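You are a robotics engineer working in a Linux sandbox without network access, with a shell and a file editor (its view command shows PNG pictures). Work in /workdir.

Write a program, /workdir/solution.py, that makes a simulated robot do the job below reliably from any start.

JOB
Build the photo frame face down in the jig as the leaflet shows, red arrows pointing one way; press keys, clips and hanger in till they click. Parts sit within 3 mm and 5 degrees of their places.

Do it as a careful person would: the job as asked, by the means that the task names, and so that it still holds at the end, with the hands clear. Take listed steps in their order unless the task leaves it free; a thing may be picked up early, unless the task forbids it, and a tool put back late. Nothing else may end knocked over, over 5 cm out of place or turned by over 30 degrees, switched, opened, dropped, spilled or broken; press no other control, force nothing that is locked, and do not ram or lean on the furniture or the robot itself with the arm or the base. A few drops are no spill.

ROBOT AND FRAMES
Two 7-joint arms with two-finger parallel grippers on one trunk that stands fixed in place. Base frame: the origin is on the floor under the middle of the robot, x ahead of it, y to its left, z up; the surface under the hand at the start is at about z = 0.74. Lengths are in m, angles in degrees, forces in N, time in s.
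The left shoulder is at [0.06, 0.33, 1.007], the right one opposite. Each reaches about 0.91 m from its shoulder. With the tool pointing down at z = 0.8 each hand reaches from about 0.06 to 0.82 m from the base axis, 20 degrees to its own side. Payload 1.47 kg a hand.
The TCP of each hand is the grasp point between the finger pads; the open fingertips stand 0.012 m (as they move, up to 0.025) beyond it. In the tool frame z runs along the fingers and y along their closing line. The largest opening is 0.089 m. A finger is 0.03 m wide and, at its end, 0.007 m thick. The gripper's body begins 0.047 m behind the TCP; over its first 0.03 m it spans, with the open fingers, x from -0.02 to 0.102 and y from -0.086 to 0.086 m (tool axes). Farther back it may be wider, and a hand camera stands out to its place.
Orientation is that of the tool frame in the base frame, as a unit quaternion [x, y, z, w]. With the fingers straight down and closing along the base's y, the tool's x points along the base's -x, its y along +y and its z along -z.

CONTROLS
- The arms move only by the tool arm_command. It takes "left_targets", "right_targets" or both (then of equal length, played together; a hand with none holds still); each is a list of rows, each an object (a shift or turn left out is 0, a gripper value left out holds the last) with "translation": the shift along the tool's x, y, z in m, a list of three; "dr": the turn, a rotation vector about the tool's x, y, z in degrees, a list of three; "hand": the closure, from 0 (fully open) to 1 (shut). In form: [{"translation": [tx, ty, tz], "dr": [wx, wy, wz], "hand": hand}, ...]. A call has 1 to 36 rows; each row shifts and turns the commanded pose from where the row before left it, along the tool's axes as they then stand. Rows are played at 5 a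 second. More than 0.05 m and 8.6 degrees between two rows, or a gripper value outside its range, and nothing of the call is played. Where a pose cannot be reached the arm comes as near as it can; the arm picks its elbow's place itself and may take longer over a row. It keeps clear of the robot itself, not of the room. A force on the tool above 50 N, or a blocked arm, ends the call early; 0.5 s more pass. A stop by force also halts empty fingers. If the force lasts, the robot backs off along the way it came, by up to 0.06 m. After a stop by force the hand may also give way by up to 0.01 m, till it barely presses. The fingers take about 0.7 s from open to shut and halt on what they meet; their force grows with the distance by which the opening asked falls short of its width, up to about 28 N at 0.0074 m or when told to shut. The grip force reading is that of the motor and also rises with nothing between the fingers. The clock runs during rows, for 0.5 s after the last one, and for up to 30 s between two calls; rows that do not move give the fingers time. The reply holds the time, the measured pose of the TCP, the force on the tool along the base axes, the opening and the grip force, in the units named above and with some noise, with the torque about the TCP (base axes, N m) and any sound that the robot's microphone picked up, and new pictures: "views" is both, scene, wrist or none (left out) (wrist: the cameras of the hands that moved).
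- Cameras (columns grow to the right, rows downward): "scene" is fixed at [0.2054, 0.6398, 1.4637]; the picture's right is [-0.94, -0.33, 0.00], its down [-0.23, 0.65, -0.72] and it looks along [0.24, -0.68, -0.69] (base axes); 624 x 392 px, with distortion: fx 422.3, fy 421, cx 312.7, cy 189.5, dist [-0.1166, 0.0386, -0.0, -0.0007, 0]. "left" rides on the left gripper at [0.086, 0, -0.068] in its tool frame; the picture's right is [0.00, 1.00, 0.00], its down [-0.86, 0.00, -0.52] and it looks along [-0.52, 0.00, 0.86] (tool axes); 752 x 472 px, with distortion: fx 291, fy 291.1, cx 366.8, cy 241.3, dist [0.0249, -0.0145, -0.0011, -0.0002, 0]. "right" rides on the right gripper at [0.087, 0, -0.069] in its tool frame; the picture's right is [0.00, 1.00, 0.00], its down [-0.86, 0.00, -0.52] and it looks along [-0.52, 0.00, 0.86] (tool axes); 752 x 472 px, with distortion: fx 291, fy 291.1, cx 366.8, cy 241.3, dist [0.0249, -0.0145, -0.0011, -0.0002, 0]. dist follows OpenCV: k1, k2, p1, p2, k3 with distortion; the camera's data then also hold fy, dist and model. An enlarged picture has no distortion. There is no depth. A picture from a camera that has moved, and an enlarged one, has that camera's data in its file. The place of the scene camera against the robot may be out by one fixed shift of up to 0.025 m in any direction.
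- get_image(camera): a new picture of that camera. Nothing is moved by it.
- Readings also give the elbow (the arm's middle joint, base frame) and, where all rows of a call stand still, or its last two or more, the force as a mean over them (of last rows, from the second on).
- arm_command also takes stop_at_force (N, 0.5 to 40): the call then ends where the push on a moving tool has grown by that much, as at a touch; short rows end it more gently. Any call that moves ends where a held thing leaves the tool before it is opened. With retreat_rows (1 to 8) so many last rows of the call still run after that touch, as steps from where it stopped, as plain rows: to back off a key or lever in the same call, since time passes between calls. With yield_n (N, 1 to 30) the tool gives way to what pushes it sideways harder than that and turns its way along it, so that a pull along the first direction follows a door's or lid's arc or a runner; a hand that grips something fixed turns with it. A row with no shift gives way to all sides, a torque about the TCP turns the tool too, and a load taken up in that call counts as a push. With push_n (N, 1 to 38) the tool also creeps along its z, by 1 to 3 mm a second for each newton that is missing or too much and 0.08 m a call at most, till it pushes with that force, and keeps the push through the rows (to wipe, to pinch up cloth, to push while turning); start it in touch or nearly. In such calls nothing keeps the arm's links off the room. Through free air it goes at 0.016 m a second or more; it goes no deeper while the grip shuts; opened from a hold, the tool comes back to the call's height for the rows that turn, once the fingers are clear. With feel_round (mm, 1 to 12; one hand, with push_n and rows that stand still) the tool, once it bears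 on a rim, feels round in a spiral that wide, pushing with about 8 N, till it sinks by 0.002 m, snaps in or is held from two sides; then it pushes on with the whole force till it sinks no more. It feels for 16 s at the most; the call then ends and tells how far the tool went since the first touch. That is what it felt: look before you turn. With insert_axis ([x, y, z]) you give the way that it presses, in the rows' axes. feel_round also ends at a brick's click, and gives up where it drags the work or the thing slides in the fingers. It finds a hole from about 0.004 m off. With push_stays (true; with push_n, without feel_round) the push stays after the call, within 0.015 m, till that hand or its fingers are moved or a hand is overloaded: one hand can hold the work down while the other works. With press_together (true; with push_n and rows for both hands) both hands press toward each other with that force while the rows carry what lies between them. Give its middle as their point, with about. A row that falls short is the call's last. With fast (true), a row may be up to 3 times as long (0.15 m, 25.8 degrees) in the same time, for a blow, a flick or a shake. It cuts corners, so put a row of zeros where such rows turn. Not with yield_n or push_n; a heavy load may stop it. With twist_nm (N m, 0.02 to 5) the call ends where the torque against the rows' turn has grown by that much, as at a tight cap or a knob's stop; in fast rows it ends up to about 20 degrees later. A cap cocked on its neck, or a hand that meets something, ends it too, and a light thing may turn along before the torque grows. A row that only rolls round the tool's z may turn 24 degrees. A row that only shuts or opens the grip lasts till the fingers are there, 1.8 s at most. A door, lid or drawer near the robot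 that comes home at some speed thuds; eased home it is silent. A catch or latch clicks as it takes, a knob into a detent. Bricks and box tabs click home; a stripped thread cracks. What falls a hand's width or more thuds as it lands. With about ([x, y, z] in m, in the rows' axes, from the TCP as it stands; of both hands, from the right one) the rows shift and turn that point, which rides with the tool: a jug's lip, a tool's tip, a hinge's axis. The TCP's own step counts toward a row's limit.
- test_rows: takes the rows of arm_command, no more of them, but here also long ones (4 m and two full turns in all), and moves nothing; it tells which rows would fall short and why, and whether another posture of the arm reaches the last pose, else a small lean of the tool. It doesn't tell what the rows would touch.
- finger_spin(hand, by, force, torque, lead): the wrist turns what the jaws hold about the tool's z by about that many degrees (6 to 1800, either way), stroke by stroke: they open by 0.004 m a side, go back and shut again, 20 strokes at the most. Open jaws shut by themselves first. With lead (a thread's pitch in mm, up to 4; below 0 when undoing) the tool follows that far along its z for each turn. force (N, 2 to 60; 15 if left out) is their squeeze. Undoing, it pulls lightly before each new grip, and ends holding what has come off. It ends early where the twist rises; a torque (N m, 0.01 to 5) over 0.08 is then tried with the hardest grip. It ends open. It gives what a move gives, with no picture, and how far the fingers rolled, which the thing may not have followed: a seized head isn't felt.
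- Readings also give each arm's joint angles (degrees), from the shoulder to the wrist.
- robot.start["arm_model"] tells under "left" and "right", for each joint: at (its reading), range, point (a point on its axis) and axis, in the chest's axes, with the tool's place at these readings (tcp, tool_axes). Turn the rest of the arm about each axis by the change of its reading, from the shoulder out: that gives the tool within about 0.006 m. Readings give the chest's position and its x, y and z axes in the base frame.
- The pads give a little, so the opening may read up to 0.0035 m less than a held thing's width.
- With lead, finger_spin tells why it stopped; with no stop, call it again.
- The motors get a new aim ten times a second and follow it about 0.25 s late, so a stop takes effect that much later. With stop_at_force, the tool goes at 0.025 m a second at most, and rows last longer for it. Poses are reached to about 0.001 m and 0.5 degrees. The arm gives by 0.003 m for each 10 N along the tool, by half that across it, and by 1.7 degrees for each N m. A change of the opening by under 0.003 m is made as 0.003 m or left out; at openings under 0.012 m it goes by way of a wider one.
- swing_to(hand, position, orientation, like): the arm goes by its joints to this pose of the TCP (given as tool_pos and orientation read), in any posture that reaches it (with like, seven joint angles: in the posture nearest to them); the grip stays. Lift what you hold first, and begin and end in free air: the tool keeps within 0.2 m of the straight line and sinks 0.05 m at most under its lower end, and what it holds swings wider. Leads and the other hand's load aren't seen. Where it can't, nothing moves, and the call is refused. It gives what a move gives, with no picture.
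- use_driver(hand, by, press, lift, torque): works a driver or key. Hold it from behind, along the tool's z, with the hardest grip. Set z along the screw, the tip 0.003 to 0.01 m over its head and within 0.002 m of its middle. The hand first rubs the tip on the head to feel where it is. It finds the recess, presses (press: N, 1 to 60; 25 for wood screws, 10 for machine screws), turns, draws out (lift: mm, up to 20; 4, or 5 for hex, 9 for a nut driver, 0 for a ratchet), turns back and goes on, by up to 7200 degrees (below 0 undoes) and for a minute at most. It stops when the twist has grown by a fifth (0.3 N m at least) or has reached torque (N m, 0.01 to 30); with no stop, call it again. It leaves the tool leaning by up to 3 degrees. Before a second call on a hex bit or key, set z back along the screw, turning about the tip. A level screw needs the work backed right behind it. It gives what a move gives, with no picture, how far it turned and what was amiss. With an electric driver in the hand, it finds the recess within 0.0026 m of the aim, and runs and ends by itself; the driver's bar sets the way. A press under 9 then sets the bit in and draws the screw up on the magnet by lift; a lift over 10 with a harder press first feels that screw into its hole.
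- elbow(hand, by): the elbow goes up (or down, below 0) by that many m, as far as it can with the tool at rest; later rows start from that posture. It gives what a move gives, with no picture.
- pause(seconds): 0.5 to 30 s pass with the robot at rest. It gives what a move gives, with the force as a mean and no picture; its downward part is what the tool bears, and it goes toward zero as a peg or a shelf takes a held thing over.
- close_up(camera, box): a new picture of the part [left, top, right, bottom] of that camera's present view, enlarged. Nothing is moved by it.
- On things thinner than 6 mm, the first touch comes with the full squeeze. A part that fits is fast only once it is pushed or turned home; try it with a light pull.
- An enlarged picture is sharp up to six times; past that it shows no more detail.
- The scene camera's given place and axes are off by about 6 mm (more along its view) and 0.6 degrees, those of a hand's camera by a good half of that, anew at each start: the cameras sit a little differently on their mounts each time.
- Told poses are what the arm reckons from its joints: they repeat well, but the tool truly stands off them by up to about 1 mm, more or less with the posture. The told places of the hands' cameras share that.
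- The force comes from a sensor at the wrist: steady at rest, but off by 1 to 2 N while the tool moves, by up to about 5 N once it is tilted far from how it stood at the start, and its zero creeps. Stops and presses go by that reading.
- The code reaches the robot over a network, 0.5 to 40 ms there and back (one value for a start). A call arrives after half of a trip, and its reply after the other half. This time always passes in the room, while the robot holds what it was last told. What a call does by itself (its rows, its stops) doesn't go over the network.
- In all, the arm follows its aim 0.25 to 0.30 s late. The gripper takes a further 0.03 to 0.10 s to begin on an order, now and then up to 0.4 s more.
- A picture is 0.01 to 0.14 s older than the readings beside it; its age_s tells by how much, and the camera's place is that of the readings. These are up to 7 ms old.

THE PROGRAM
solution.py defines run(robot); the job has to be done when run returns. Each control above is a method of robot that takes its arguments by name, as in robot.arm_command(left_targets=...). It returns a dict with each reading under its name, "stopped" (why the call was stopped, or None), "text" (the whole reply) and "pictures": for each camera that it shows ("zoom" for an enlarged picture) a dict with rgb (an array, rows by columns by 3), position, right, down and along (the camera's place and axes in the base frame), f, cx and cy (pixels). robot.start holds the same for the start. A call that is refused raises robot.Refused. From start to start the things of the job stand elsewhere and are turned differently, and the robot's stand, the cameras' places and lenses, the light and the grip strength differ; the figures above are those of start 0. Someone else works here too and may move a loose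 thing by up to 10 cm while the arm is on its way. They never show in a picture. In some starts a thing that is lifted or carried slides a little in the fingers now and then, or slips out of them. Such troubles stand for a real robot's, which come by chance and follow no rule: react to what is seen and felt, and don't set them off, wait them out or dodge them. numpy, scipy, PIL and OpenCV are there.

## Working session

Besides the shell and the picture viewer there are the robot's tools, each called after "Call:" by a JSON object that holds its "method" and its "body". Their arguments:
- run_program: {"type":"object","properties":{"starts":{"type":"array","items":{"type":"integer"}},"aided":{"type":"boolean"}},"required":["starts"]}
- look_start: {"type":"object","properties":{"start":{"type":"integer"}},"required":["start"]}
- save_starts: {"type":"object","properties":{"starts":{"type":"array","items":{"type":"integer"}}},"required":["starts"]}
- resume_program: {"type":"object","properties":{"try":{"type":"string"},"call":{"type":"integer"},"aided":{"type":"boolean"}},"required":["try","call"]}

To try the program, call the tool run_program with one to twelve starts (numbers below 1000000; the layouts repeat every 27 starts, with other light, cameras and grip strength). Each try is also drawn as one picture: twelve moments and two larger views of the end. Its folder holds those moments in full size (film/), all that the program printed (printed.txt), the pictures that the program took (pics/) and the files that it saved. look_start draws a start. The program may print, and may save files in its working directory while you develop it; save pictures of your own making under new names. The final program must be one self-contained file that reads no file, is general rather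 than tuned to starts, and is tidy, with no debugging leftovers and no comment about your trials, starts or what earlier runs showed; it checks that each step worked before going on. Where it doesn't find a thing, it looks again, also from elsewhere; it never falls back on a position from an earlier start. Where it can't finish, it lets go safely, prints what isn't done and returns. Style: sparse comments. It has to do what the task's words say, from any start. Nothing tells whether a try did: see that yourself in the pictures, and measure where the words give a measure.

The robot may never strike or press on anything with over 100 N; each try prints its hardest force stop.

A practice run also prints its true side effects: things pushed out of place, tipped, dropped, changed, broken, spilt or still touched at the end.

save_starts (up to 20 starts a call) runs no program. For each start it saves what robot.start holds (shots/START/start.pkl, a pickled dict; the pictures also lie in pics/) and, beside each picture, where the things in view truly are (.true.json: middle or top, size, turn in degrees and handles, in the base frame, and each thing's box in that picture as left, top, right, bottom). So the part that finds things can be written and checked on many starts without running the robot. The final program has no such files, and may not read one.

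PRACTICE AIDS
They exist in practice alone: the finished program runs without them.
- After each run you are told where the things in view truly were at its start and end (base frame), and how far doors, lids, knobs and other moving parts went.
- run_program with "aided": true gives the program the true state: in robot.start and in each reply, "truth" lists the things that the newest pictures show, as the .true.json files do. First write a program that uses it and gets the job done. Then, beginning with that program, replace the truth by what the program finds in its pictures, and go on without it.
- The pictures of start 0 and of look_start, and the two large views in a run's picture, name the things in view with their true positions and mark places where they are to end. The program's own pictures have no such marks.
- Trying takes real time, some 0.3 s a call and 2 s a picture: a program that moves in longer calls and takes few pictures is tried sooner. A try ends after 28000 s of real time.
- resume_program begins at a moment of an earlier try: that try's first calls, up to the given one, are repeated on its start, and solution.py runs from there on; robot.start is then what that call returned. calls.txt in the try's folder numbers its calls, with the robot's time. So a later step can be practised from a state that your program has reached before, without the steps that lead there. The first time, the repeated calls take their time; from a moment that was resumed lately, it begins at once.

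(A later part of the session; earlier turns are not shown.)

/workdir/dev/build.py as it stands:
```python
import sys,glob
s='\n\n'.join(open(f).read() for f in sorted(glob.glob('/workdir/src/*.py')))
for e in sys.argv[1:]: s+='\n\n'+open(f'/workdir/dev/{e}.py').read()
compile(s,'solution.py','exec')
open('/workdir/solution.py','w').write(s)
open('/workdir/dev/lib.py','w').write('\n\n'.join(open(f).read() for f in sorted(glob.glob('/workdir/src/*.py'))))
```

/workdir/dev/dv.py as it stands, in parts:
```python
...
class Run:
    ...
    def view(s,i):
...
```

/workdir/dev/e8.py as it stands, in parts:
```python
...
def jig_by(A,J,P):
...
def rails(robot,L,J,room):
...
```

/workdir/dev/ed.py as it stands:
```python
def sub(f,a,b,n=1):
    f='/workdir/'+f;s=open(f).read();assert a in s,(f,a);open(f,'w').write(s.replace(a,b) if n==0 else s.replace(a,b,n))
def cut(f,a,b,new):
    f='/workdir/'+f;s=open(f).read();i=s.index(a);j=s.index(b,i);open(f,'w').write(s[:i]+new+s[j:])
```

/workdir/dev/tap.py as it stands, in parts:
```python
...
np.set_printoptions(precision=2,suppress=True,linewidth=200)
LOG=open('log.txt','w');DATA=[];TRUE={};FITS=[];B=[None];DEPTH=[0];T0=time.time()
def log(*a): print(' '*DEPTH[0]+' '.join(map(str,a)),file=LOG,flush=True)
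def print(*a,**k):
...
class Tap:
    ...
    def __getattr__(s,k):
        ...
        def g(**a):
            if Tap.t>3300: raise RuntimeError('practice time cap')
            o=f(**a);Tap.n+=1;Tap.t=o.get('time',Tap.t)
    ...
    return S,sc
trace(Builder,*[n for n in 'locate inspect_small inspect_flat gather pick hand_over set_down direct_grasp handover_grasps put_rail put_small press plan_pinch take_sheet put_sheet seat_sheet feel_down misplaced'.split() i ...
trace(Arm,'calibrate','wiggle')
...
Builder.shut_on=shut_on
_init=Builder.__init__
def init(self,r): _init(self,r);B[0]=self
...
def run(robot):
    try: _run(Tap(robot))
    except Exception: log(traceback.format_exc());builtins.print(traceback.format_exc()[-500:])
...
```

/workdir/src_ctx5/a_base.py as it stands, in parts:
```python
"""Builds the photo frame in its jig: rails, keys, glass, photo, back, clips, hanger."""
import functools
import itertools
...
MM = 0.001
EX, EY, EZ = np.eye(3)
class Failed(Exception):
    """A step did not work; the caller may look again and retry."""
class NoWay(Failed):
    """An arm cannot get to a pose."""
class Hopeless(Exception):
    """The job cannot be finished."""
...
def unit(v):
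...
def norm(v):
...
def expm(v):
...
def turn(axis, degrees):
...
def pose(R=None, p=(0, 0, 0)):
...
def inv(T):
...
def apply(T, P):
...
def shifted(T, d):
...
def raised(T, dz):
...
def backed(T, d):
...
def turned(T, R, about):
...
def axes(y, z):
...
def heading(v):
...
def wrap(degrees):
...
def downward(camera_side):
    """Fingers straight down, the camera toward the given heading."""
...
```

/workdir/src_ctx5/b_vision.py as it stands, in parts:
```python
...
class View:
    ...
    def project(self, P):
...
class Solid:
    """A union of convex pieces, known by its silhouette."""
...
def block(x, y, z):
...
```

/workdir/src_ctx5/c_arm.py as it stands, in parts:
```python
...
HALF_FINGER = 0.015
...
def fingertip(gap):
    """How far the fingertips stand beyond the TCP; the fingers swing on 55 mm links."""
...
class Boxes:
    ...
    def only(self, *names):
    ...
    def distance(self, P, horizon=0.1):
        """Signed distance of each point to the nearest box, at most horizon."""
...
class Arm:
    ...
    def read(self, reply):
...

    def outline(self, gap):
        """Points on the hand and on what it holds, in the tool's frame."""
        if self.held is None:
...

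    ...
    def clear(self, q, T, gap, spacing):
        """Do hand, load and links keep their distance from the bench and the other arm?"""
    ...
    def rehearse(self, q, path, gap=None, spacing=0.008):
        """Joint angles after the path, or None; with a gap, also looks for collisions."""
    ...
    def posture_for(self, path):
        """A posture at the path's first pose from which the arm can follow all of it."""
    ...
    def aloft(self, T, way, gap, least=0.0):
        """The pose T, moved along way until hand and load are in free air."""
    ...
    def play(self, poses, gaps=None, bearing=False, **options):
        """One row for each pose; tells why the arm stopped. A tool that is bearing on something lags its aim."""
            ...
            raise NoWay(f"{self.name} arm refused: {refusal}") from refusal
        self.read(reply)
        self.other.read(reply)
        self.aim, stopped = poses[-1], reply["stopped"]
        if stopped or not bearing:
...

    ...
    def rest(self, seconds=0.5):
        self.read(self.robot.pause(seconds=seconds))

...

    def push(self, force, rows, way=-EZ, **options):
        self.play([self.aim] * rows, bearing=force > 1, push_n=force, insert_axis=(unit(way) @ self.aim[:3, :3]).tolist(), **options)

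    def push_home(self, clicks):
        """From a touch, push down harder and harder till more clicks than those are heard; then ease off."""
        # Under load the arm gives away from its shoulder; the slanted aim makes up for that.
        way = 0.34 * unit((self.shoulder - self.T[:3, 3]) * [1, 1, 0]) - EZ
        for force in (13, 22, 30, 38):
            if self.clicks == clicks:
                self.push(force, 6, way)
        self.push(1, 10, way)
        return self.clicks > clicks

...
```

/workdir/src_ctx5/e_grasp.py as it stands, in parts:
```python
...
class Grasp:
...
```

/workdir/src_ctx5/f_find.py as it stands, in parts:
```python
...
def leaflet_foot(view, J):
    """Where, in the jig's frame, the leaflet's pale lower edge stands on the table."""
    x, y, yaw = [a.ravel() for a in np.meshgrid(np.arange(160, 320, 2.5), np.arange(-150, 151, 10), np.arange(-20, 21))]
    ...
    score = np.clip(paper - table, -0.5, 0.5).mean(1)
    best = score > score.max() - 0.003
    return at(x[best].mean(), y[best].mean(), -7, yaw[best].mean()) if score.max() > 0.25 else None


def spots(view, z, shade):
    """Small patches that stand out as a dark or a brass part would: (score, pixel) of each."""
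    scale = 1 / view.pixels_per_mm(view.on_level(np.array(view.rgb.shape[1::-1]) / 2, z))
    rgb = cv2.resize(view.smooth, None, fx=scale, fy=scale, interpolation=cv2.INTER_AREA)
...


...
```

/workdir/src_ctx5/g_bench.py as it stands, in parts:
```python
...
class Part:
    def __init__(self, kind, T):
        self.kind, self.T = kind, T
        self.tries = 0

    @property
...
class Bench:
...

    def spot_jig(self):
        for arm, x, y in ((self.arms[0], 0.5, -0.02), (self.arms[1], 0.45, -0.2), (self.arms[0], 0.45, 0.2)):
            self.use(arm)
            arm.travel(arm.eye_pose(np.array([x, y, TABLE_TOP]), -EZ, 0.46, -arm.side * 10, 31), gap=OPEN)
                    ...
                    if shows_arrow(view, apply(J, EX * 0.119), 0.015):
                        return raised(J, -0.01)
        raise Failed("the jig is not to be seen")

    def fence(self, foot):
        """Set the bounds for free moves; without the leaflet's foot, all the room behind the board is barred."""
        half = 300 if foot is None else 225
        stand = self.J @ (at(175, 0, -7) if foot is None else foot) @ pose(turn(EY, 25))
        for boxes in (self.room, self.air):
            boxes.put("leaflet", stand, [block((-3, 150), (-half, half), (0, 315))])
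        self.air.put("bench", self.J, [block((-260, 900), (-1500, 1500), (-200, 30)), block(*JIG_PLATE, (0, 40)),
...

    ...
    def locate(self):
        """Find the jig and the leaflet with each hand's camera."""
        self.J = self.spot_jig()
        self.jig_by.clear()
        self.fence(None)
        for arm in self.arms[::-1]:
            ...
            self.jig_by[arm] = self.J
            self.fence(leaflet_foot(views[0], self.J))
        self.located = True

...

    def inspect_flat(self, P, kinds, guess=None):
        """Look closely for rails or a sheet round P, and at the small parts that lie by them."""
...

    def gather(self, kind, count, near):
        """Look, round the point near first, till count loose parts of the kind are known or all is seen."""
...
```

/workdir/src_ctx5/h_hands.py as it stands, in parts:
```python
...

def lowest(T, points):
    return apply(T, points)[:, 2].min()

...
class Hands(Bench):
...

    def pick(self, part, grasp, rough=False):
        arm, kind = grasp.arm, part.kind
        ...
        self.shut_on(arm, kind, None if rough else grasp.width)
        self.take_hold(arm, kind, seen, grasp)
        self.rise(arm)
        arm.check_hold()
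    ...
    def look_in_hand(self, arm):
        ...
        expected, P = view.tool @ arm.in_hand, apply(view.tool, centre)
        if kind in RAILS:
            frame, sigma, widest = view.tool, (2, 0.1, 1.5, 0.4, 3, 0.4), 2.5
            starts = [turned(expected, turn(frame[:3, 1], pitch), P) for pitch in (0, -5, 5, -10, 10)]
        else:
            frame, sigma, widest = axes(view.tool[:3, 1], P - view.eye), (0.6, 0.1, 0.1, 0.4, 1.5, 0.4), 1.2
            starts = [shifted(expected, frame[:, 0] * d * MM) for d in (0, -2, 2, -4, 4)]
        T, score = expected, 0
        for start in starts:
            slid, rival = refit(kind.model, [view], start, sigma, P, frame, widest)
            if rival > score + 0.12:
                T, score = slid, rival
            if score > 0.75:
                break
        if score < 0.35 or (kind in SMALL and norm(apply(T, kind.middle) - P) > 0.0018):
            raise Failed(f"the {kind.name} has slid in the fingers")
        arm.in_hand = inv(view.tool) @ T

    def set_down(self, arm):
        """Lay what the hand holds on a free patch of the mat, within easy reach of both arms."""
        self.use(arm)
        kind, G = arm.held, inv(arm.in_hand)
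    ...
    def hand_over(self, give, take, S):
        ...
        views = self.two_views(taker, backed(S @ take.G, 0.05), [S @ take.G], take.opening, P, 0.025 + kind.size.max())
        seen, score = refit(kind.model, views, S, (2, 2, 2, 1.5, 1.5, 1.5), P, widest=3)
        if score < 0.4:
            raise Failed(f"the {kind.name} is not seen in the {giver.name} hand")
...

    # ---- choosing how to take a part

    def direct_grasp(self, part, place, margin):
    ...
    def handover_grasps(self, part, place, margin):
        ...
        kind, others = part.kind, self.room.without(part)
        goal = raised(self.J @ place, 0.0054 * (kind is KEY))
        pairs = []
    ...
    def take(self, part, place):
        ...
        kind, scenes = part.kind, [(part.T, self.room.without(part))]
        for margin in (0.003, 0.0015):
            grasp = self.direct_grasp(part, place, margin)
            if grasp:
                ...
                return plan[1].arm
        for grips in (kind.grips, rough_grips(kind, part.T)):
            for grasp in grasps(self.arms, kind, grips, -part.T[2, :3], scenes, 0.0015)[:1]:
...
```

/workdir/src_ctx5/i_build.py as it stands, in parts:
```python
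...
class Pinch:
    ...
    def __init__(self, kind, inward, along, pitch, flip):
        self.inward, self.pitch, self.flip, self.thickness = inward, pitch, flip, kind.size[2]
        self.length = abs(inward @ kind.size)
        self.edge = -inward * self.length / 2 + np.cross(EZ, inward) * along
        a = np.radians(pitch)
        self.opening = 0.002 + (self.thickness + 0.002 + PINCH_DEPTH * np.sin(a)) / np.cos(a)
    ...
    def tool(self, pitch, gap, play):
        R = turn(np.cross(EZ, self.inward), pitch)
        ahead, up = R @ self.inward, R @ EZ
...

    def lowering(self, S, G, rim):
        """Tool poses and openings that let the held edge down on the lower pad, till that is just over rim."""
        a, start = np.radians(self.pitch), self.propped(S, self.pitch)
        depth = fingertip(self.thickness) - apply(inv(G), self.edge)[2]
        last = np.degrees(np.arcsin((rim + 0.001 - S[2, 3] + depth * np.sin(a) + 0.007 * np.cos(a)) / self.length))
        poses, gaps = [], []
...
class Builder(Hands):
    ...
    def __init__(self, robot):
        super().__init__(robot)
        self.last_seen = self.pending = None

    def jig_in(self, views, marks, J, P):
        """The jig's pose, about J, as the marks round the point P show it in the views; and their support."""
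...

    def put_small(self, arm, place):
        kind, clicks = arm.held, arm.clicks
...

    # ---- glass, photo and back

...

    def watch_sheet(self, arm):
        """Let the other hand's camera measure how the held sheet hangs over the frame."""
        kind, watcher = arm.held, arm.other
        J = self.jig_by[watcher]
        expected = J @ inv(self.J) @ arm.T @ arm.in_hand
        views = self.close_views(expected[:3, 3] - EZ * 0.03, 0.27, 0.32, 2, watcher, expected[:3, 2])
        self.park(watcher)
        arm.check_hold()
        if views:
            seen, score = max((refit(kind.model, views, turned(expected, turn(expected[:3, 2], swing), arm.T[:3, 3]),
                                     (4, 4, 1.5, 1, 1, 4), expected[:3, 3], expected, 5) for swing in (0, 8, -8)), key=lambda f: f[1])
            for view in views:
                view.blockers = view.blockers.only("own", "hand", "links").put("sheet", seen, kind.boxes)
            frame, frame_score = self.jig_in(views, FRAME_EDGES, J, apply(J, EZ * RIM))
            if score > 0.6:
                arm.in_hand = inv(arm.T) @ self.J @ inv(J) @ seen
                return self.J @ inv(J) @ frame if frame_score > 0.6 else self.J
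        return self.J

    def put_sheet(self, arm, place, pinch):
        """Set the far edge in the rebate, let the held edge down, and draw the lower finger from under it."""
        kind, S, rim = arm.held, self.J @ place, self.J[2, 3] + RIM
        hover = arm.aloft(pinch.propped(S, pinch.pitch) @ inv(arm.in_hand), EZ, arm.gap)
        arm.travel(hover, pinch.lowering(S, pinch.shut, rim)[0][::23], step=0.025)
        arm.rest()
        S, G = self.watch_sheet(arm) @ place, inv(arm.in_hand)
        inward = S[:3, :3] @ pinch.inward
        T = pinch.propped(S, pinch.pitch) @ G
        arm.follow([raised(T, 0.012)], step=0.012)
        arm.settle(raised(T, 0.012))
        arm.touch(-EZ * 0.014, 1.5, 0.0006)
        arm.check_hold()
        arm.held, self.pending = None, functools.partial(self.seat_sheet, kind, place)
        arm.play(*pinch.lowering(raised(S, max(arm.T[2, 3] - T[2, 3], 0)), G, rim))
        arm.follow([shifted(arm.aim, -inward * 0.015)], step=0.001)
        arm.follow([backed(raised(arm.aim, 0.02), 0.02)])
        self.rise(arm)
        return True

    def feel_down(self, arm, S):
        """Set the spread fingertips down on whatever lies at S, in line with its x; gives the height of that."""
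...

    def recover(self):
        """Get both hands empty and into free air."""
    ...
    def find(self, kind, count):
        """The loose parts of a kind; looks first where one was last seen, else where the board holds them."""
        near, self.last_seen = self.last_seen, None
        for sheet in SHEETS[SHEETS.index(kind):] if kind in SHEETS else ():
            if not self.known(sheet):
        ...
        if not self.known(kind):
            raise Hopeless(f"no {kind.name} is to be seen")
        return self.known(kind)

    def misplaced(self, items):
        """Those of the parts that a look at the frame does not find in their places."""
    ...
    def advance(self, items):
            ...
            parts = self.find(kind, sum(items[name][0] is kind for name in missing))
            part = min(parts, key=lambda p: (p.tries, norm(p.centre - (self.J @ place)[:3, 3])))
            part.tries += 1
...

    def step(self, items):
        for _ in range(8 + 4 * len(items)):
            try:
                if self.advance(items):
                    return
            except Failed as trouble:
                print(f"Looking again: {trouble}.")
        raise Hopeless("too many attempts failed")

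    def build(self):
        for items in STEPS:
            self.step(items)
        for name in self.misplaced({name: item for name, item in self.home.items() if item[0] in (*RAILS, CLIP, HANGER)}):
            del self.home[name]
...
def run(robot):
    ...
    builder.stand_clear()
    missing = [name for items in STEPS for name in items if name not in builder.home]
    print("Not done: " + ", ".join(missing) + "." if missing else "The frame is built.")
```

```bash
cd /workdir && cat > dev/t2.py <<'E'
from ed import *
c='src/c_arm.py'
sub(c,'''    def outline(self, gap):
        """Points on the hand and''','''    def share(self, reply):
        self.read(reply)
        self.other.read(reply)

    def outline(self, gap):
        """Points on the hand and''')
sub(c,'''        self.read(reply)
        self.other.read(reply)
        self.aim, stopped''','''        self.share(reply)
        self.aim, stopped''')
sub(c,'self.read(self.robot.pause(seconds=seconds))','self.share(self.robot.pause(seconds=seconds))')
sub(c,'''                self.read(reply)
                self.aim = B''','''                self.share(reply)
                self.aim = B''')
sub(c,'''    def push(self, force, rows, way=-EZ, **options):
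        self.play([self.aim] * rows, bearing=force > 1, push_n=force, insert_axis=(unit(way) @ self.aim[:3, :3]).tolist(), **options)
''','''    def push(self, force, rows):
        # Under load the arm gives away from its shoulder; the slanted aim makes up for that.
        way = unit(0.34 * unit((self.shoulder - self.T[:3, 3]) * [1, 1, 0]) - EZ)
        self.play([self.aim] * rows, bearing=force > 1, push_n=force, insert_axis=(way @ self.aim[:3, :3]).tolist())
''')
cut(c,'''        # Under load the arm gives away from its shoulder; the slanted aim makes up for that.
        way = 0.34''','        return self.clicks > clicks','''        for force in (13, 22, 30, 38):
            if self.clicks == clicks:
                self.push(force, 6)
        self.push(1, 10)
''')

f='src/f_find.py'
sub(f,'''"""Where, in the jig's frame, the leaflet's pale lower edge stands on the table."""''','''"""Where, behind the jig at J, the leaflet's pale lower edge stands on the table."""''')
cut(f,'    best = score > score.max() - 0.003','\n\ndef spots','''    best = score > score.max() - 0.003
    foot = J @ at(x[best].mean(), y[best].mean(), -7, yaw[best].mean())
    ends = view.project(apply(foot, np.outer([1, -1], EY * 0.22)))
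    return foot if score.max() > 0.25 and ((ends > 0) & (ends < view.rgb.shape[1::-1])).all() else None
''')

g='src/g_bench.py'
sub(g,'''        self.tries = 0
''','''        self.tries, self.handled = 0, False
''')
sub(g,'''    def spot_jig(self):
        for arm, x, y in ((self.arms[0], 0.5, -0.02)''','''    def spot_jig(self):
        """Roughly, the poses of the jig and of the leaflet's foot."""
        for arm, x, y in ((self.arms[0], 0.53, -0.02)''')
sub(g,'return raised(J, -0.01)','return raised(J, -0.01), leaflet_foot(view, raised(J, -0.01))')
sub(g,'half = 300 if foot is None else 225','half = 300 if foot is None else 230')
sub(g,'stand = self.J @ (at(175, 0, -7) if foot is None else foot) @ pose(turn(EY, 25))','stand = (self.J @ at(175, 0, -7) if foot is None else foot) @ pose(turn(EY, 25))')
sub(g,'block((-3, 150), (-half','block((-6, 150), (-half')
sub(g,'''        """Find the jig and the leaflet with each hand's camera."""
        self.J = self.spot_jig()
        self.jig_by.clear()
        self.fence(None)''','''        """Find the jig with each hand's camera."""
        self.J, foot = self.spot_jig()
        self.jig_by.clear()
        self.fence(foot)''')
sub(g,'''            self.fence(leaflet_foot(views[0], self.J))
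''','''            self.fence(foot)
''')
cut(g,'    def inspect_flat(','    def gather(','''    def inspect_flat(self, P, kinds, guess=None, again=True):
        """Look closely for rails or a sheet round P; once more, from over it, at one that is half seen."""
        views = self.close_views(P, 0.24 if kinds is RAILS else 0.2, 0.3, 2)
        if not views:
            return
        found = [] if guess is None else [(score, kinds[0], T) for T, score in [fit_flat(kinds[0], views, guess)]]
        if not found or found[0][0] < 0.75:
            found = flat_poses(views, kinds, self.J[2, 3])
        for score, kind, T in found:
            middle = apply(T, kind.middle)
            others = self.room.only(*self.loose, *[name for name, (k, _) in self.home.items() if k in kinds])
            if score < 0.6 or others.distance(middle[None])[0] < 0.002:
                continue
            if score < (0.88 if kind in RAILS else 0.75):
                if again and norm(middle - P) > 0.025:
                    self.inspect_flat(middle, kinds, again=False)
                return
            if kind in (PHOTO, BACK):
                mark = np.array([kind.arrow * MM, 0, kind.size[2]])
                T = next((S for S in (T, T @ at(yaw=180)) if any(shows_arrow(view, apply(S, mark), 0.006) for view in views)), None)
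            if T is not None and self.plausible(kind, T):
                self.remember(kind, T)
                again = False

''')

h='src/h_hands.py'
sub(h,'def lowest(T, points):','''NIP = 0.0007


def lowest(T, points):''')
sub(h,'''    def pick(self, part, grasp, rough=False):''','''    def nip(self, arm, seen, grasp):
        """From a hold of a standing key, change to a hold of its very top; gives the key's pose."""
        centred, length = arm.T, fingertip(grasp.width) + KEY.size[2] / 2
        arm.set_gap(grasp.opening)
        arm.follow([raised(arm.aim, seen[2, 3] + length + 0.003 - centred[2, 3])])
        arm.set_gap(0.009)
        if not arm.touch(-EZ * 0.0065, 1.5, 0.0004):
            raise Failed("the key's top is not felt")
        seen = raised(seen, arm.T[2, 3] - fingertip(arm.gap) - KEY.size[2] / 2 - seen[2, 3])
        T = pose((seen @ grasp.G)[:3, :3], [*centred[:2, 3], seen[2, 3] + length - NIP])
        T[:3, :3] = axes(T[:3, 1], -EZ)
        arm.follow([raised(arm.aim, 0.002)])
        arm.set_gap(grasp.opening)
        for attempt in range(24):
            arm.settle(T, 0, 1)
            _, across, along = np.abs(apply(inv(T), arm.T[:3, 3]))
            if across < 0.00025 + 0.00002 * attempt and along < 0.00015:
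                self.shut_on(arm, KEY, grasp.width)
                return seen
        raise Failed("the fingers do not come to rest at the key's top")

    def pick(self, part, grasp, rough=False, by_top=False):''')
sub(h,'''        self.take_hold(arm, kind, seen, grasp)
        self.rise(arm)''','''        self.take_hold(arm, kind, self.nip(arm, seen, grasp) if by_top else seen, grasp)
        self.rise(arm)''')
cut(h,'''        if kind in RAILS:
            frame, sigma, widest''','    def set_down(','''        if kind in RAILS:
            frame, sigma, widest, good, leeway = view.tool, (2, 0.1, 1.5, 0.4, 3, 0.4), 2.5, 0.86, 0.015
            starts = [turned(shifted(expected, expected[:3, 0] * d * MM), turn(frame[:3, 1], pitch), P)
                      for d in sorted(range(-80, 81, 5), key=abs) for pitch in (0, -5, 5, -10, 10)]
        else:
            frame, sigma, widest, good, leeway = axes(view.tool[:3, 1], P - view.eye), (0.6, 0.1, 0.1, 0.4, 1.5, 0.4), 1.2, 0.75, 0.0018
            starts = [shifted(expected, frame[:, 0] * d * MM) for d in (0, -2, 2, -4, 4)]
        T, score = expected, 0
        for start in starts:
            slid, rival = refit(kind.model, [view], start, sigma, P, frame, widest)
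            if rival > score + (0.03 if kind in RAILS else 0.12):
                T, score = slid, rival
            if score > good:
                break
        if score > 0.35:
            arm.in_hand = inv(view.tool) @ T
        if score < good - 0.4 or norm(apply(T, kind.middle) - P) > leeway:
            raise Failed(f"the {kind.name} has slid in the fingers")

''')
sub(h,'''        seen, score = refit(kind.model, views, S, (2, 2, 2, 1.5, 1.5, 1.5), P, widest=3)
''','''        model = kind.model if kind is HANGER else Solid(kind.solid.pieces)
        seen, score = refit(model, views, S, (1.5, 1.5, 0.3, 1, 1, 1), P, axes(taker.T[:3, 1], P - views[-1].eye), 3)
''')
sub(h,'''    # ---- choosing how to take a part
''','''    def turn_over(self, arm):
        """Pass the key to the other hand by its free end, and stand it on the mat the other way up."""
        width = KEY.size[0]
        give = Grasp(inv(arm.in_hand), width, 0, arm)
        for side in (1, -1):
            take = Grasp(pose(axes(side * EX, EZ), -EZ * fingertip(width)), width, 0, arm.other)
            S = self.meeting(give, take)
            if S is not None:
                self.hand_over(give, take, S)
                return self.set_down(arm.other)
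        raise NoWay("the hands cannot meet")

    # ---- choosing how to take a part
''')
sub(h,'0.0054 * (kind is KEY)','0.006 * (kind is KEY)')
cut(h,'''        for margin in (0.003, 0.0015):
            grasp = self.direct''','        for grips in (kind.grips, rough','''        grasp = self.direct_grasp(part, place, 0.003) or self.direct_grasp(part, place, 0.0015)
        standing = abs(part.T[2, 2]) > 0.99
        if grasp:
            plumb = grasp.G[2, 2] < -0.999 and abs(grasp.G[0, 1]) > 0.9
            self.pick(part, grasp, by_top=kind is KEY and standing and plumb)
            return grasp.arm if standing or kind is not KEY else self.set_down(grasp.arm)
        plan = kind in SMALL and part.T[2, 2] < 0.9 and self.handover_grasps(part, place, 0.0015)
        if plan:
            self.pick(part, plan[0])
            self.hand_over(*plan)
            return plan[1].arm if kind is not KEY else self.set_down(plan[1].arm)
''')

i='src/i_build.py'
cut(i,'    def put_small(','    # ---- glass, photo and back','''    def dab(self, arm, T, depth):
        """Come down on the pose T till something is met, at most depth under it; gives the sideways drift."""
        above = raised(T, 0.003)
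        arm.follow([raised(arm.aim, max(above[2, 3] - arm.aim[2, 3], 0)), above], step=0.01)
        arm.settle(above, 0.0003)
        start = arm.T
        arm.touch(-EZ * (0.003 + depth), 4, 0.0007)
        arm.check_hold()
        return (arm.T - start)[:2, 3]

    def peck(self, arm, T, entry):
        """Set the part down again and again, each time where its hole most likely is; tells whether it went in."""
        spots = np.array(list(itertools.product(np.arange(-15, 16) * 0.0002, repeat=2)))

        def caught(at_spots):
            return np.exp(-(cdist(spots, at_spots) / 0.00055) ** 4)
        odds, drift, mouth = (1 + (norm(spots) / 0.001) ** 2) ** -2, np.zeros(2), raised(T, entry)
        if arm.held is HANGER:
            drift = self.dab(arm, shifted(mouth, -self.J[:3, 0] * 0.005), 0.005) / 2
            mouth[2, 3] = arm.T[2, 3]
        for _ in range(18):
            spot = spots[np.argmax(odds @ caught(spots))]
            drift = (drift + self.dab(arm, shifted(mouth, [*spot - drift, 0]), entry + 0.005)) / 2
            if mouth[2, 3] - arm.T[2, 3] > min(entry / 3, 0.0025):
                return True
            odds *= 1 - 0.9 * caught([(arm.T - mouth)[:2, 3]])[:, 0]
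        return False

    def put_small(self, arm, place):
        kind, clicks = arm.held, arm.clicks
        T = self.sight_place(arm, place, BACK_MARKS if kind is HANGER else FRAME_EDGES, ENTRY[kind] + 0.02, 0.06)
        top = apply(arm.in_hand, EZ * kind.solid.points[:, 2].max())
        entered = self.peck(arm, T, ENTRY[kind])
        if entered and kind is KEY and fingertip(arm.gap) - top[2] > 3 * NIP:
            arm.push(8, 4)
            arm.push(1, 5)
            self.pending = functools.partial(self.press_key, apply(T, top), clicks)
        elif entered and arm.push_home(clicks):
            self.pending = lambda: True
        if self.pending:
            self.let_go(arm)
        else:
            arm.withdraw(EZ * 0.016)
        self.rise(arm)
        if entered and kind is KEY and not self.pending:
            # A key's two ends look alike, but it only clicks with the right one up.
            self.turn_over(arm)
            raise Failed("the key had to be turned over")
        return bool(self.pending)

    def feel_down(self, P, gap=0.0, sides=None):
        """Set the fingertips down at the point P, leaning ones with their lower edge; gives the arm and the height met."""
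        for lean, arm in itertools.product((0, 8, 16, 24), self.arms_for(P)):
            outward = heading(P - arm.shoulder)
            for side in sorted(sides or [outward], key=lambda a: abs(wrap(a - outward))):
                T = pose(downward(side) @ turn(EY, lean), P) @ pose(None, [HALF_FINGER * (lean > 0), 0, -fingertip(gap)])
                if arm.posture_for([raised(T, 0.04), raised(T, -0.01)]) is not None:
                    self.use(arm)
                    arm.travel(arm.aloft(T, EZ, gap), [T], gap)
                    arm.follow([raised(T, 0.012)], gap, still=2)
                    arm.settle(raised(T, 0.012), 0.0007)
                    arm.touch(-EZ * 0.025, 2, 0.0008)
                    return arm, P[2] + arm.T[2, 3] - T[2, 3]
        raise NoWay(f"no arm reaches {P.round(3)}")

    def press_key(self, top, clicks):
        """Press a key that stands in its slot with the shut fingertips till it clicks."""
        for _ in range(2):
            if self.active.clicks == clicks:
                arm, _ = self.feel_down(top)
                arm.push_home(clicks)
                arm.withdraw(EZ * 0.016)
                self.rise(arm)
        if self.active.clicks == clicks:
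            self.faults.append("a key has not clicked")
        return True

''')
sub(i,'''        self.last_seen = self.pending = None
''','''        self.last_seen = self.pending = None
        self.faults = []
''')
sub(i,'''    missing = [name for items in STEPS for name in items if name not in builder.home]
''','''    missing = [name for items in STEPS for name in items if name not in builder.home] + builder.faults
''')
E
cd dev && python3 t2.py && cd .. && python3 dev/build.py tap && python3 dev/lint.py
```

```text
unused run
unused run
no attr set() | lines 2337 longest 144
```

```bash
cd /workdir && cat > dev/t2.py <<'E'
from ed import *
i='src/i_build.py'
sub(i,'''        self.length = abs(inward @ kind.size)
        self.edge = -inward * self.length / 2 + np.cross(EZ, inward) * along
''','''        self.hinge = np.cross(EZ, inward)
        self.length, self.width = abs(inward @ kind.size), abs(self.hinge @ kind.size)
        self.edge = -inward * self.length / 2 + self.hinge * along
''')
sub(i,'turn(np.cross(EZ, self.inward), pitch)','turn(self.hinge, pitch)',0)
sub(i,'''    def lowering(self, S, G, rim):''','''    def entering(self, S, rim, sense):
        """The propped sheet's way into the rebate: it starts turned, so that its corners clear the sides."""
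        end, inward = self.propped(S, self.pitch), S[:3, :3] @ self.inward
        pivot = apply(end, self.inward * self.length / 2) - inward * (rim - S[2, 3]) / 2 / np.tan(np.radians(self.pitch))
        return [shifted(turned(end, expm(EZ * a), pivot), -inward * (self.width / 2 * abs(np.sin(a)) + 0.003))
                for a in np.linspace(sense * np.arccos(1 - 0.0065 / self.width), 0, 12)] + [end]

    def lowering(self, S, G, rim):''')
sub(i,'''        depth = fingertip(self.thickness) - apply(inv(G), self.edge)[2]
''','''        edge, along = apply(inv(G), self.edge), self.hinge @ G[:3, :3]
        depth = fingertip(self.thickness) - edge[2] + edge[0] * along[2] / along[0]
''')
sub(i,'def feel_down(self, P, gap=0.0, sides=None):','def feel_down(self, P, gap=0.0, sides=None, arms=None):')
sub(i,'itertools.product((0, 8, 16, 24), self.arms_for(P))','itertools.product((0, 8, 16, 24), arms or self.arms_for(P))')
cut(i,'    def watch_sheet(','    def recover(','''    def watch_sheet(self, arm):
        """Let the other hand's camera measure how the held sheet hangs; gives the jig's pose to go with that."""
        kind, watcher = arm.held, arm.other
        J = self.jig_by[watcher]
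        expected = J @ inv(self.J) @ arm.T @ arm.in_hand
        views = self.close_views(expected[:3, 3] - EZ * 0.03, 0.27, 0.32, 2, watcher, expected[:3, 2])
        self.park(watcher)
        arm.check_hold()
        if not views:
            return self.J

        def fits(starts):
            return [refit(kind.model, views, T, (4, 4, 1.5, 1, 1, 4), T[:3, 3], T, 5) for T in starts]
        found = fits(turned(expected, turn(expected[:3, 2], swing), arm.T[:3, 3]) for swing in (0, 8, -8))
        if max(score for _, score in found) < 0.8:
            facing = copy.copy(views[0])
            facing.C = inv(expected) @ facing.C
            found += fits(expected @ T for T in flat_search(facing, 0, kind.rim, range(-45, 46, 3), None, 2, 0.003))
        seen, score = max(found, key=lambda f: f[1])
        if score < 0.6:
            return self.J
        arm.in_hand = inv(arm.T) @ self.J @ inv(J) @ seen
        for view in views:
            view.blockers = view.blockers.only("own", "hand", "links").put("sheet", seen, kind.boxes)
        frame, score = self.jig_in(views, FRAME_EDGES, J, apply(J, EZ * RIM))
        return self.J @ inv(J) @ frame if score > 0.6 else self.J

    def carry_sheet(self, arm, pinch, S, rim):
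        hover = arm.aloft(pinch.propped(S, pinch.pitch) @ inv(arm.in_hand), EZ, arm.gap)
        arm.travel(hover, pinch.lowering(S, pinch.shut, rim)[0][::23], step=0.025)
        arm.rest()
        arm.check_hold()

    def lay_down(self, arm, pinch, S, rim):
        """Set the far edge down, straighten it, let the held edge down, and draw the lower finger from under it."""
        G = inv(arm.in_hand)
        for sense in (1, -1, 0):
            way = [T @ G for T in pinch.entering(S, rim, sense)]
            hover = raised(way[0], arm.aim[2, 3] - way[0][2, 3])
            q = arm.rehearse(arm.q, [arm.aim, hover], arm.gap, -0.01)
            if q is not None and arm.rehearse(q, [hover] + way[::4]) is not None:
                break
        arm.follow([hover, raised(way[0], 0.012)], step=0.012, degrees=3)
        arm.settle(raised(way[0], 0.012))
        arm.touch(-EZ * 0.014, 1.5, 0.0006)
        arm.check_hold()
        floor = max(arm.T[2, 3] - way[0][2, 3], 0)
        arm.play([raised(T, floor + (rim - S[2, 3]) / 5) for T in way[:1] * 2 + way + way[-1:]])
        arm.held = None
        arm.play(*pinch.lowering(raised(S, floor), G, rim))
        arm.follow([shifted(arm.aim, -S[:3, :3] @ pinch.inward * 0.015)], step=0.001)
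        arm.follow([backed(raised(arm.aim, 0.02), 0.02)])
        self.rise(arm)

    def put_sheet(self, part, place):
        arm, pinch, place, way = self.plan_pinch(part, place)
        self.take_sheet(arm, part, pinch, way)
        rim = self.J[2, 3] + RIM
        try:
            self.carry_sheet(arm, pinch, self.J @ place, rim)
            S = self.watch_sheet(arm) @ place
        except NoWay:
            self.carry_sheet(arm, pinch, part.T, part.T[2, 3])
            self.lay_down(arm, pinch, part.T, part.T[2, 3])
            raise
        self.last_seen = S[:3, 3]
        self.lay_down(arm, pinch, S, rim)
        self.pending = functools.partial(self.seat_sheet, place[2, 3] + part.kind.size[2])

    def seat_sheet(self, top):
        """Feel whether the sheet lies flat in the rebate, its top at that height; if not, sweep it off the rails."""
        arm = self.arms_for(self.J[:3, 3])[0]
        for attempt in range(3):
            for _, rail in RAIL_PLACES if attempt else ():
                self.sweep_rail(rail)
            heights = []
            for x, y in ((0, 88), (25, 26), (-25, -26)):
                self.use(arm)
                heights.append(self.feel_down(apply(self.J, [x * MM, arm.side * y * MM, RIM]), 0.06, (90, -90), [arm])[1])
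                self.rise(arm)
            proud = np.array(heights[1:]) - heights[0] + RIM - top
            if proud.max() < 0.0013:
                return proud.min() > -0.0013
        return False

    def sweep_rail(self, rail):
        """Draw the spread fingertips inward just above a rail, as far as the rebate."""
        outward = heading((self.J @ rail)[:, 1])
        arm, _ = self.feel_down(apply(self.J @ rail, [0, 0.016, 0.02]), 0.06, (outward, outward - 180))
        tips = apply(inv(self.J @ rail) @ arm.T, [[x, 0, fingertip(arm.gap)] for x in (HALF_FINGER, -HALF_FINGER)])
        arm.settle(raised(arm.T, 0.0009), 0.0003)
        arm.touch(-(self.J @ rail)[:3, 1] * (tips[:, 1].min() + 0.0125), 3, 0.0008)
        self.rise(arm)

    # ---- the leaflet's steps

    def fit_part(self, part, place):
        """One attempt to bring the part to its place."""
        kind = part.kind
        if kind in SHEETS:
            return self.put_sheet(part, place)
        arm, put = self.take(part, place), self.put_rail if kind in RAILS else self.put_small
        if arm is not None:
            self.last_seen = apply(self.J @ place, kind.middle)
            if not any(put(arm, place) for _ in range(2)):
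                raise Failed(f"the {kind.name} does not go in")

''')
sub(i,'''        near, self.last_seen = self.last_seen, None
''','''        near, self.last_seen, before = self.last_seen, None, list(self.loose)
''')
sub(i,'''            raise Hopeless(f"no {kind.name} is to be seen")
''','''            raise Hopeless(f"no {kind.name} is to be seen")
        for part in self.known(kind):
            part.tumbled |= part.centre[2] < self.J[2, 3] or (near is not None and part not in before)
''')
sub(i,'(p.tries, norm(p.centre','(p.tries, p.tumbled, norm(p.centre')
sub('src/g_bench.py','self.tries, self.handled = 0, False','self.tries, self.tumbled = 0, abs(T[2, 2]) < 0.99')
cut(i,'    def step(','    def build(','''    def step(self, items):
        """Advance till the step is done, or a dozen attempts in a row have brought no part home."""
        attempts, most = 0, len(self.home)
        while attempts < 12:
            try:
                if self.advance(items):
                    return
            except Failed as trouble:
                print(f"Looking again: {trouble}.")
            attempts, most = (0, len(self.home)) if len(self.home) > most else (attempts + 1, most)
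        raise Hopeless("too many attempts failed")

''')
sub('src/a_base.py','import functools','import copy\nimport functools')
t='dev/tap.py'
sub(t,"put_small press plan_pinch take_sheet put_sheet seat_sheet feel_down misplaced","put_small press_key turn_over plan_pinch take_sheet put_sheet lay_down seat_sheet sweep_rail misplaced")
sub(t,"_init=Builder.__init__","""_peck=Builder.peck
def peck(self,arm,T,entry):
    self.PT=T;self.PL=[]
    try: r=_peck(self,arm,T,entry)
    finally: log('pecks',arm.held.name,arm.name,len(self.PL),*self.PL)
    return r
Builder.peck=peck
_dab=Builder.dab
def dab(self,arm,*a):
    r=_dab(self,arm,*a);self.PL.append(((arm.T-self.PT)[:3,3]*1000).round(1));return r
Builder.dab=dab
_nip=Builder.nip
def nip(self,arm,seen,grasp):
    n=Tap.n;c=arm.T;S=_nip(self,arm,seen,grasp)
    log('nip calls',Tap.n-n,'top-vision %.2f'%((S[2,3]-seen[2,3])*1000),'depth %.2f'%((S[2,3]+KEY.size[2]/2-arm.T[2,3]+fingertip(arm.gap))*1000),'off',apply(inv(c),arm.T[:3,3])*1000,'tilt',np.degrees(arm.T[2,:2]));return S
Builder.nip=nip
_init=Builder.__init__""")
sub(t,"Tap.t>3300","Tap.t>CAP[0]");sub(t,"B=[None];","B=[None];CAP=[3300];")
E
cd dev && python3 t2.py && cat > e13.py <<'E'
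def _run(robot):
    CAP[0]=robot.start['time']+1300
    b=Builder(robot);b.home.update(STEPS[0])
    b.step(STEPS[1]);print(b.faults)
E
cd .. && python3 dev/build.py tap e13 && python3 dev/lint.py; sed -n 186,196p runs/020_start95/calls.txt | cut -c1-100
```

```text
unused run
unused run
no attr set() | lines 2364 longest 144
186 262.6 s arm_command
187 264.6 s arm_command
188 265.6 s pause
189 265.6 s close_up
190 273.5 s arm_command
191 275.2 s arm_command
192 276.2 s pause
193 276.2 s close_up
194 284.4 s arm_command
195 287.7 s arm_command
196 288.7 s pause
```

Call:
{"method": "resume_program", "body": {"try": "020_start95", "call": 192, "aided": true}}

```text
start 95: the program crashed; ended at 276 s after 0 calls; force stops 0; side effects: none; picture: runs/021_start95/film.png
truly, at the start (base frame, m): short frame rail middle [0.555, 0.205, 0.759], turned 0.0 degrees; long frame rail middle [0.494, 0.102, 0.759], turned 176.0 degrees; short frame rail middle [0.555, 0.277, 0.759], turned 0.0 degrees; long frame rail middle [0.555, 0.349, 0.759], turned 0.0 degrees; small glass pane middle [0.63, -0.247, 0.775], turned 0.0 degrees; mounted photo middle [0.5, -0.247, 0.775], turned 0.0 degrees; photo back middle [0.57, -0.402, 0.776], turned -90.0 degrees; bow tie key middle [0.414, 0.19, 0.755], turned 28.0 degrees; back clip middle [0.559, -0.154, 0.754], turned 107.0 degrees; bow tie key middle [0.66, 0.253, 0.755], turned 96.0 degrees; back clip middle [0.439, -0.35, 0.754], turned 153.0 degrees; bow tie key middle [0.506, 0.421, 0.746], turned -9.0 degrees; back clip middle [0.362, -0.488, 0.745], turned -122.0 degrees; bow tie key middle [0.387, 0.412, 0.745], turned -14.0 degrees; back clip middle [0.438, -0.414, 0.754], turned 86.0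 degrees; toothed brass hanger middle [0.357, -0.16, 0.75], turned -168.0 degrees
truly, at the end (base frame, m): short frame rail middle [0.635, -0.032, 0.768], turned -90.0 degrees; long frame rail middle [0.546, -0.096, 0.768], turned -180.0 degrees; short frame rail middle [0.457, -0.032, 0.768], turned 90.0 degrees; long frame rail middle [0.545, 0.032, 0.768], turned 0.0 degrees; small glass pane middle [0.63, -0.247, 0.775], turned 0.0 degrees; mounted photo middle [0.5, -0.247, 0.775], turned 0.0 degrees; photo back middle [0.57, -0.402, 0.776], turned -90.0 degrees; bow tie key middle [0.414, 0.19, 0.755], turned 28.0 degrees; back clip middle [0.559, -0.154, 0.754], turned 107.0 degrees; bow tie key middle [0.66, 0.253, 0.755], turned 96.0 degrees; back clip middle [0.439, -0.35, 0.754], turned 153.0 degrees; bow tie key middle [0.506, 0.421, 0.746], turned -9.0 degrees; back clip middle [0.362, -0.488, 0.745], turned -122.0 degrees; bow tie key middle [0.387, 0.412, 0.745], turned -14.0 degrees; back clip middle [0.438, -0.414, 0.754], turned 86.0 degrees; toothed brass hanger middle [0.357, -0.16, 0.75], turned -168.0 degrees
0]=self
                      ~~~~~^^^^^^^^
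  File "solution.py", line 1964, in __init__
    super().__init__(robot)
    ~~~~~~~~~~~~~~~~^^^^^^^
  File "solution.py", line 1396, in __init__
    self.arms = left, right = [Arm(robot, name, self.room, self.air) for name in ("left", "right")]
                               ~~~^^^^^^^^^^^^^^^^^^^^^^^^^^^^^^^^^^
  File "solution.py", line 550, in __init__
    self.lens = start["pictures"][name]
                ~~~~~~~~~~~~~~~~~^^^^^^
KeyError: 'left'

Traceback (most recent call last):
  File "solution.py", line 2465, in run
    finally: dump(B[0].J);print(f'calls {Tap.n} pics {Tap.pics} t {Tap.t:.0f} cpu {time.process_time():.0f} real {time.time()-T0:.0f}')
                  ^^^^^^
AttributeError: 'NoneType' object has no attribute 'J'
```

```bash
cd /workdir && cat > dev/t2.py <<'E'
from ed import *
sub('dev/tap.py',"    try: _run(Tap(robot))","    for n in('left','right'):\n        if n not in robot.start['pictures']: robot.start['pictures'][n]=Tap(robot).get_image(camera=n)['pictures'][n]\n    try: _run(Tap(robot))")
E
cd dev && python3 t2.py && cd .. && python3 dev/build.py tap e13
```

```text
(no output)
```

Call:
{"method": "resume_program", "body": {"try": "020_start95", "call": 192, "aided": true}}

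```text
start 95: the program ran to its end; ended at 1577 s after 620 calls; force stops 0; side effects: none; picture: runs/022_start95/film.png
truly, at the start (base frame, m): short frame rail middle [0.555, 0.205, 0.759], turned 0.0 degrees; long frame rail middle [0.494, 0.102, 0.759], turned 176.0 degrees; short frame rail middle [0.555, 0.277, 0.759], turned 0.0 degrees; long frame rail middle [0.555, 0.349, 0.759], turned 0.0 degrees; small glass pane middle [0.63, -0.247, 0.775], turned 0.0 degrees; mounted photo middle [0.5, -0.247, 0.775], turned 0.0 degrees; photo back middle [0.57, -0.402, 0.776], turned -90.0 degrees; bow tie key middle [0.414, 0.19, 0.755], turned 28.0 degrees; back clip middle [0.559, -0.154, 0.754], turned 107.0 degrees; bow tie key middle [0.66, 0.253, 0.755], turned 96.0 degrees; back clip middle [0.439, -0.35, 0.754], turned 153.0 degrees; bow tie key middle [0.506, 0.421, 0.746], turned -9.0 degrees; back clip middle [0.362, -0.488, 0.745], turned -122.0 degrees; bow tie key middle [0.387, 0.412, 0.745], turned -14.0 degrees; back clip middle [0.438, -0.414, 0.754], turned 86.0 degrees; toothed brass hanger middle [0.357, -0.16, 0.75], turned -168.0 degrees
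truly, at the end (base frame, m): short frame rail middle [0.635, -0.032, 0.768], turned -90.0 degrees; long frame rail middle [0.546, -0.096, 0.768], turned -180.0 degrees; short frame rail middle [0.457, -0.032, 0.768], turned 90.0 degrees; long frame rail middle [0.545, 0.032, 0.768], turned 0.0 degrees; small glass pane middle [0.63, -0.247, 0.775], turned 0.0 degrees; mounted photo middle [0.5, -0.247, 0.775], turned 0.0 degrees; photo back middle [0.57, -0.402, 0.776], turned -90.0 degrees; back clip middle [0.559, -0.154, 0.754], turned 107.0 degrees; back clip middle [0.439, -0.35, 0.754], turned 153.0 degrees; bow tie key middle [0.506, 0.421, 0.746], turned -9.0 degrees; back clip middle [0.362, -0.488, 0.745], turned -122.0 degrees; bow tie key middle [0.41, 0.143, 0.754], turned 0.0 degrees; back clip middle [0.438, -0.414, 0.754], turned 86.0 degrees; toothed brass hanger middle [0.357, -0.16, 0.75], turned -168.0 degrees; keepsake button middle [0.383, 0.488, 0.75], turned -90.0 degrees; joining jig middle [0.546, -0.032, 0.76], turned -90.0 degrees
                                                           ~~~~~~~~~~~~~~^^^^^^^^^^^^^^^^^^^^
  File "solution.py", line 904, in vantage
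    self.rest()
    ~~~~~~~~~^^
  File "solution.py", line 757, in rest
    self.share(self.robot.pause(seconds=seconds))
               ~~~~~~~~~~~~~~~~^^^^^^^^^^^^^^^^^
  File "solution.py", line 2382, in g
    if Tap.t>CAP[0]: raise RuntimeError('practice time cap')
                     ^^^^^^^^^^^^^^^^^^^^^^^^^^^^^^^^^^^^^^^
RuntimeError: practice time cap

calls 620 pics 127 t 1577 cpu 231 real 1073
```

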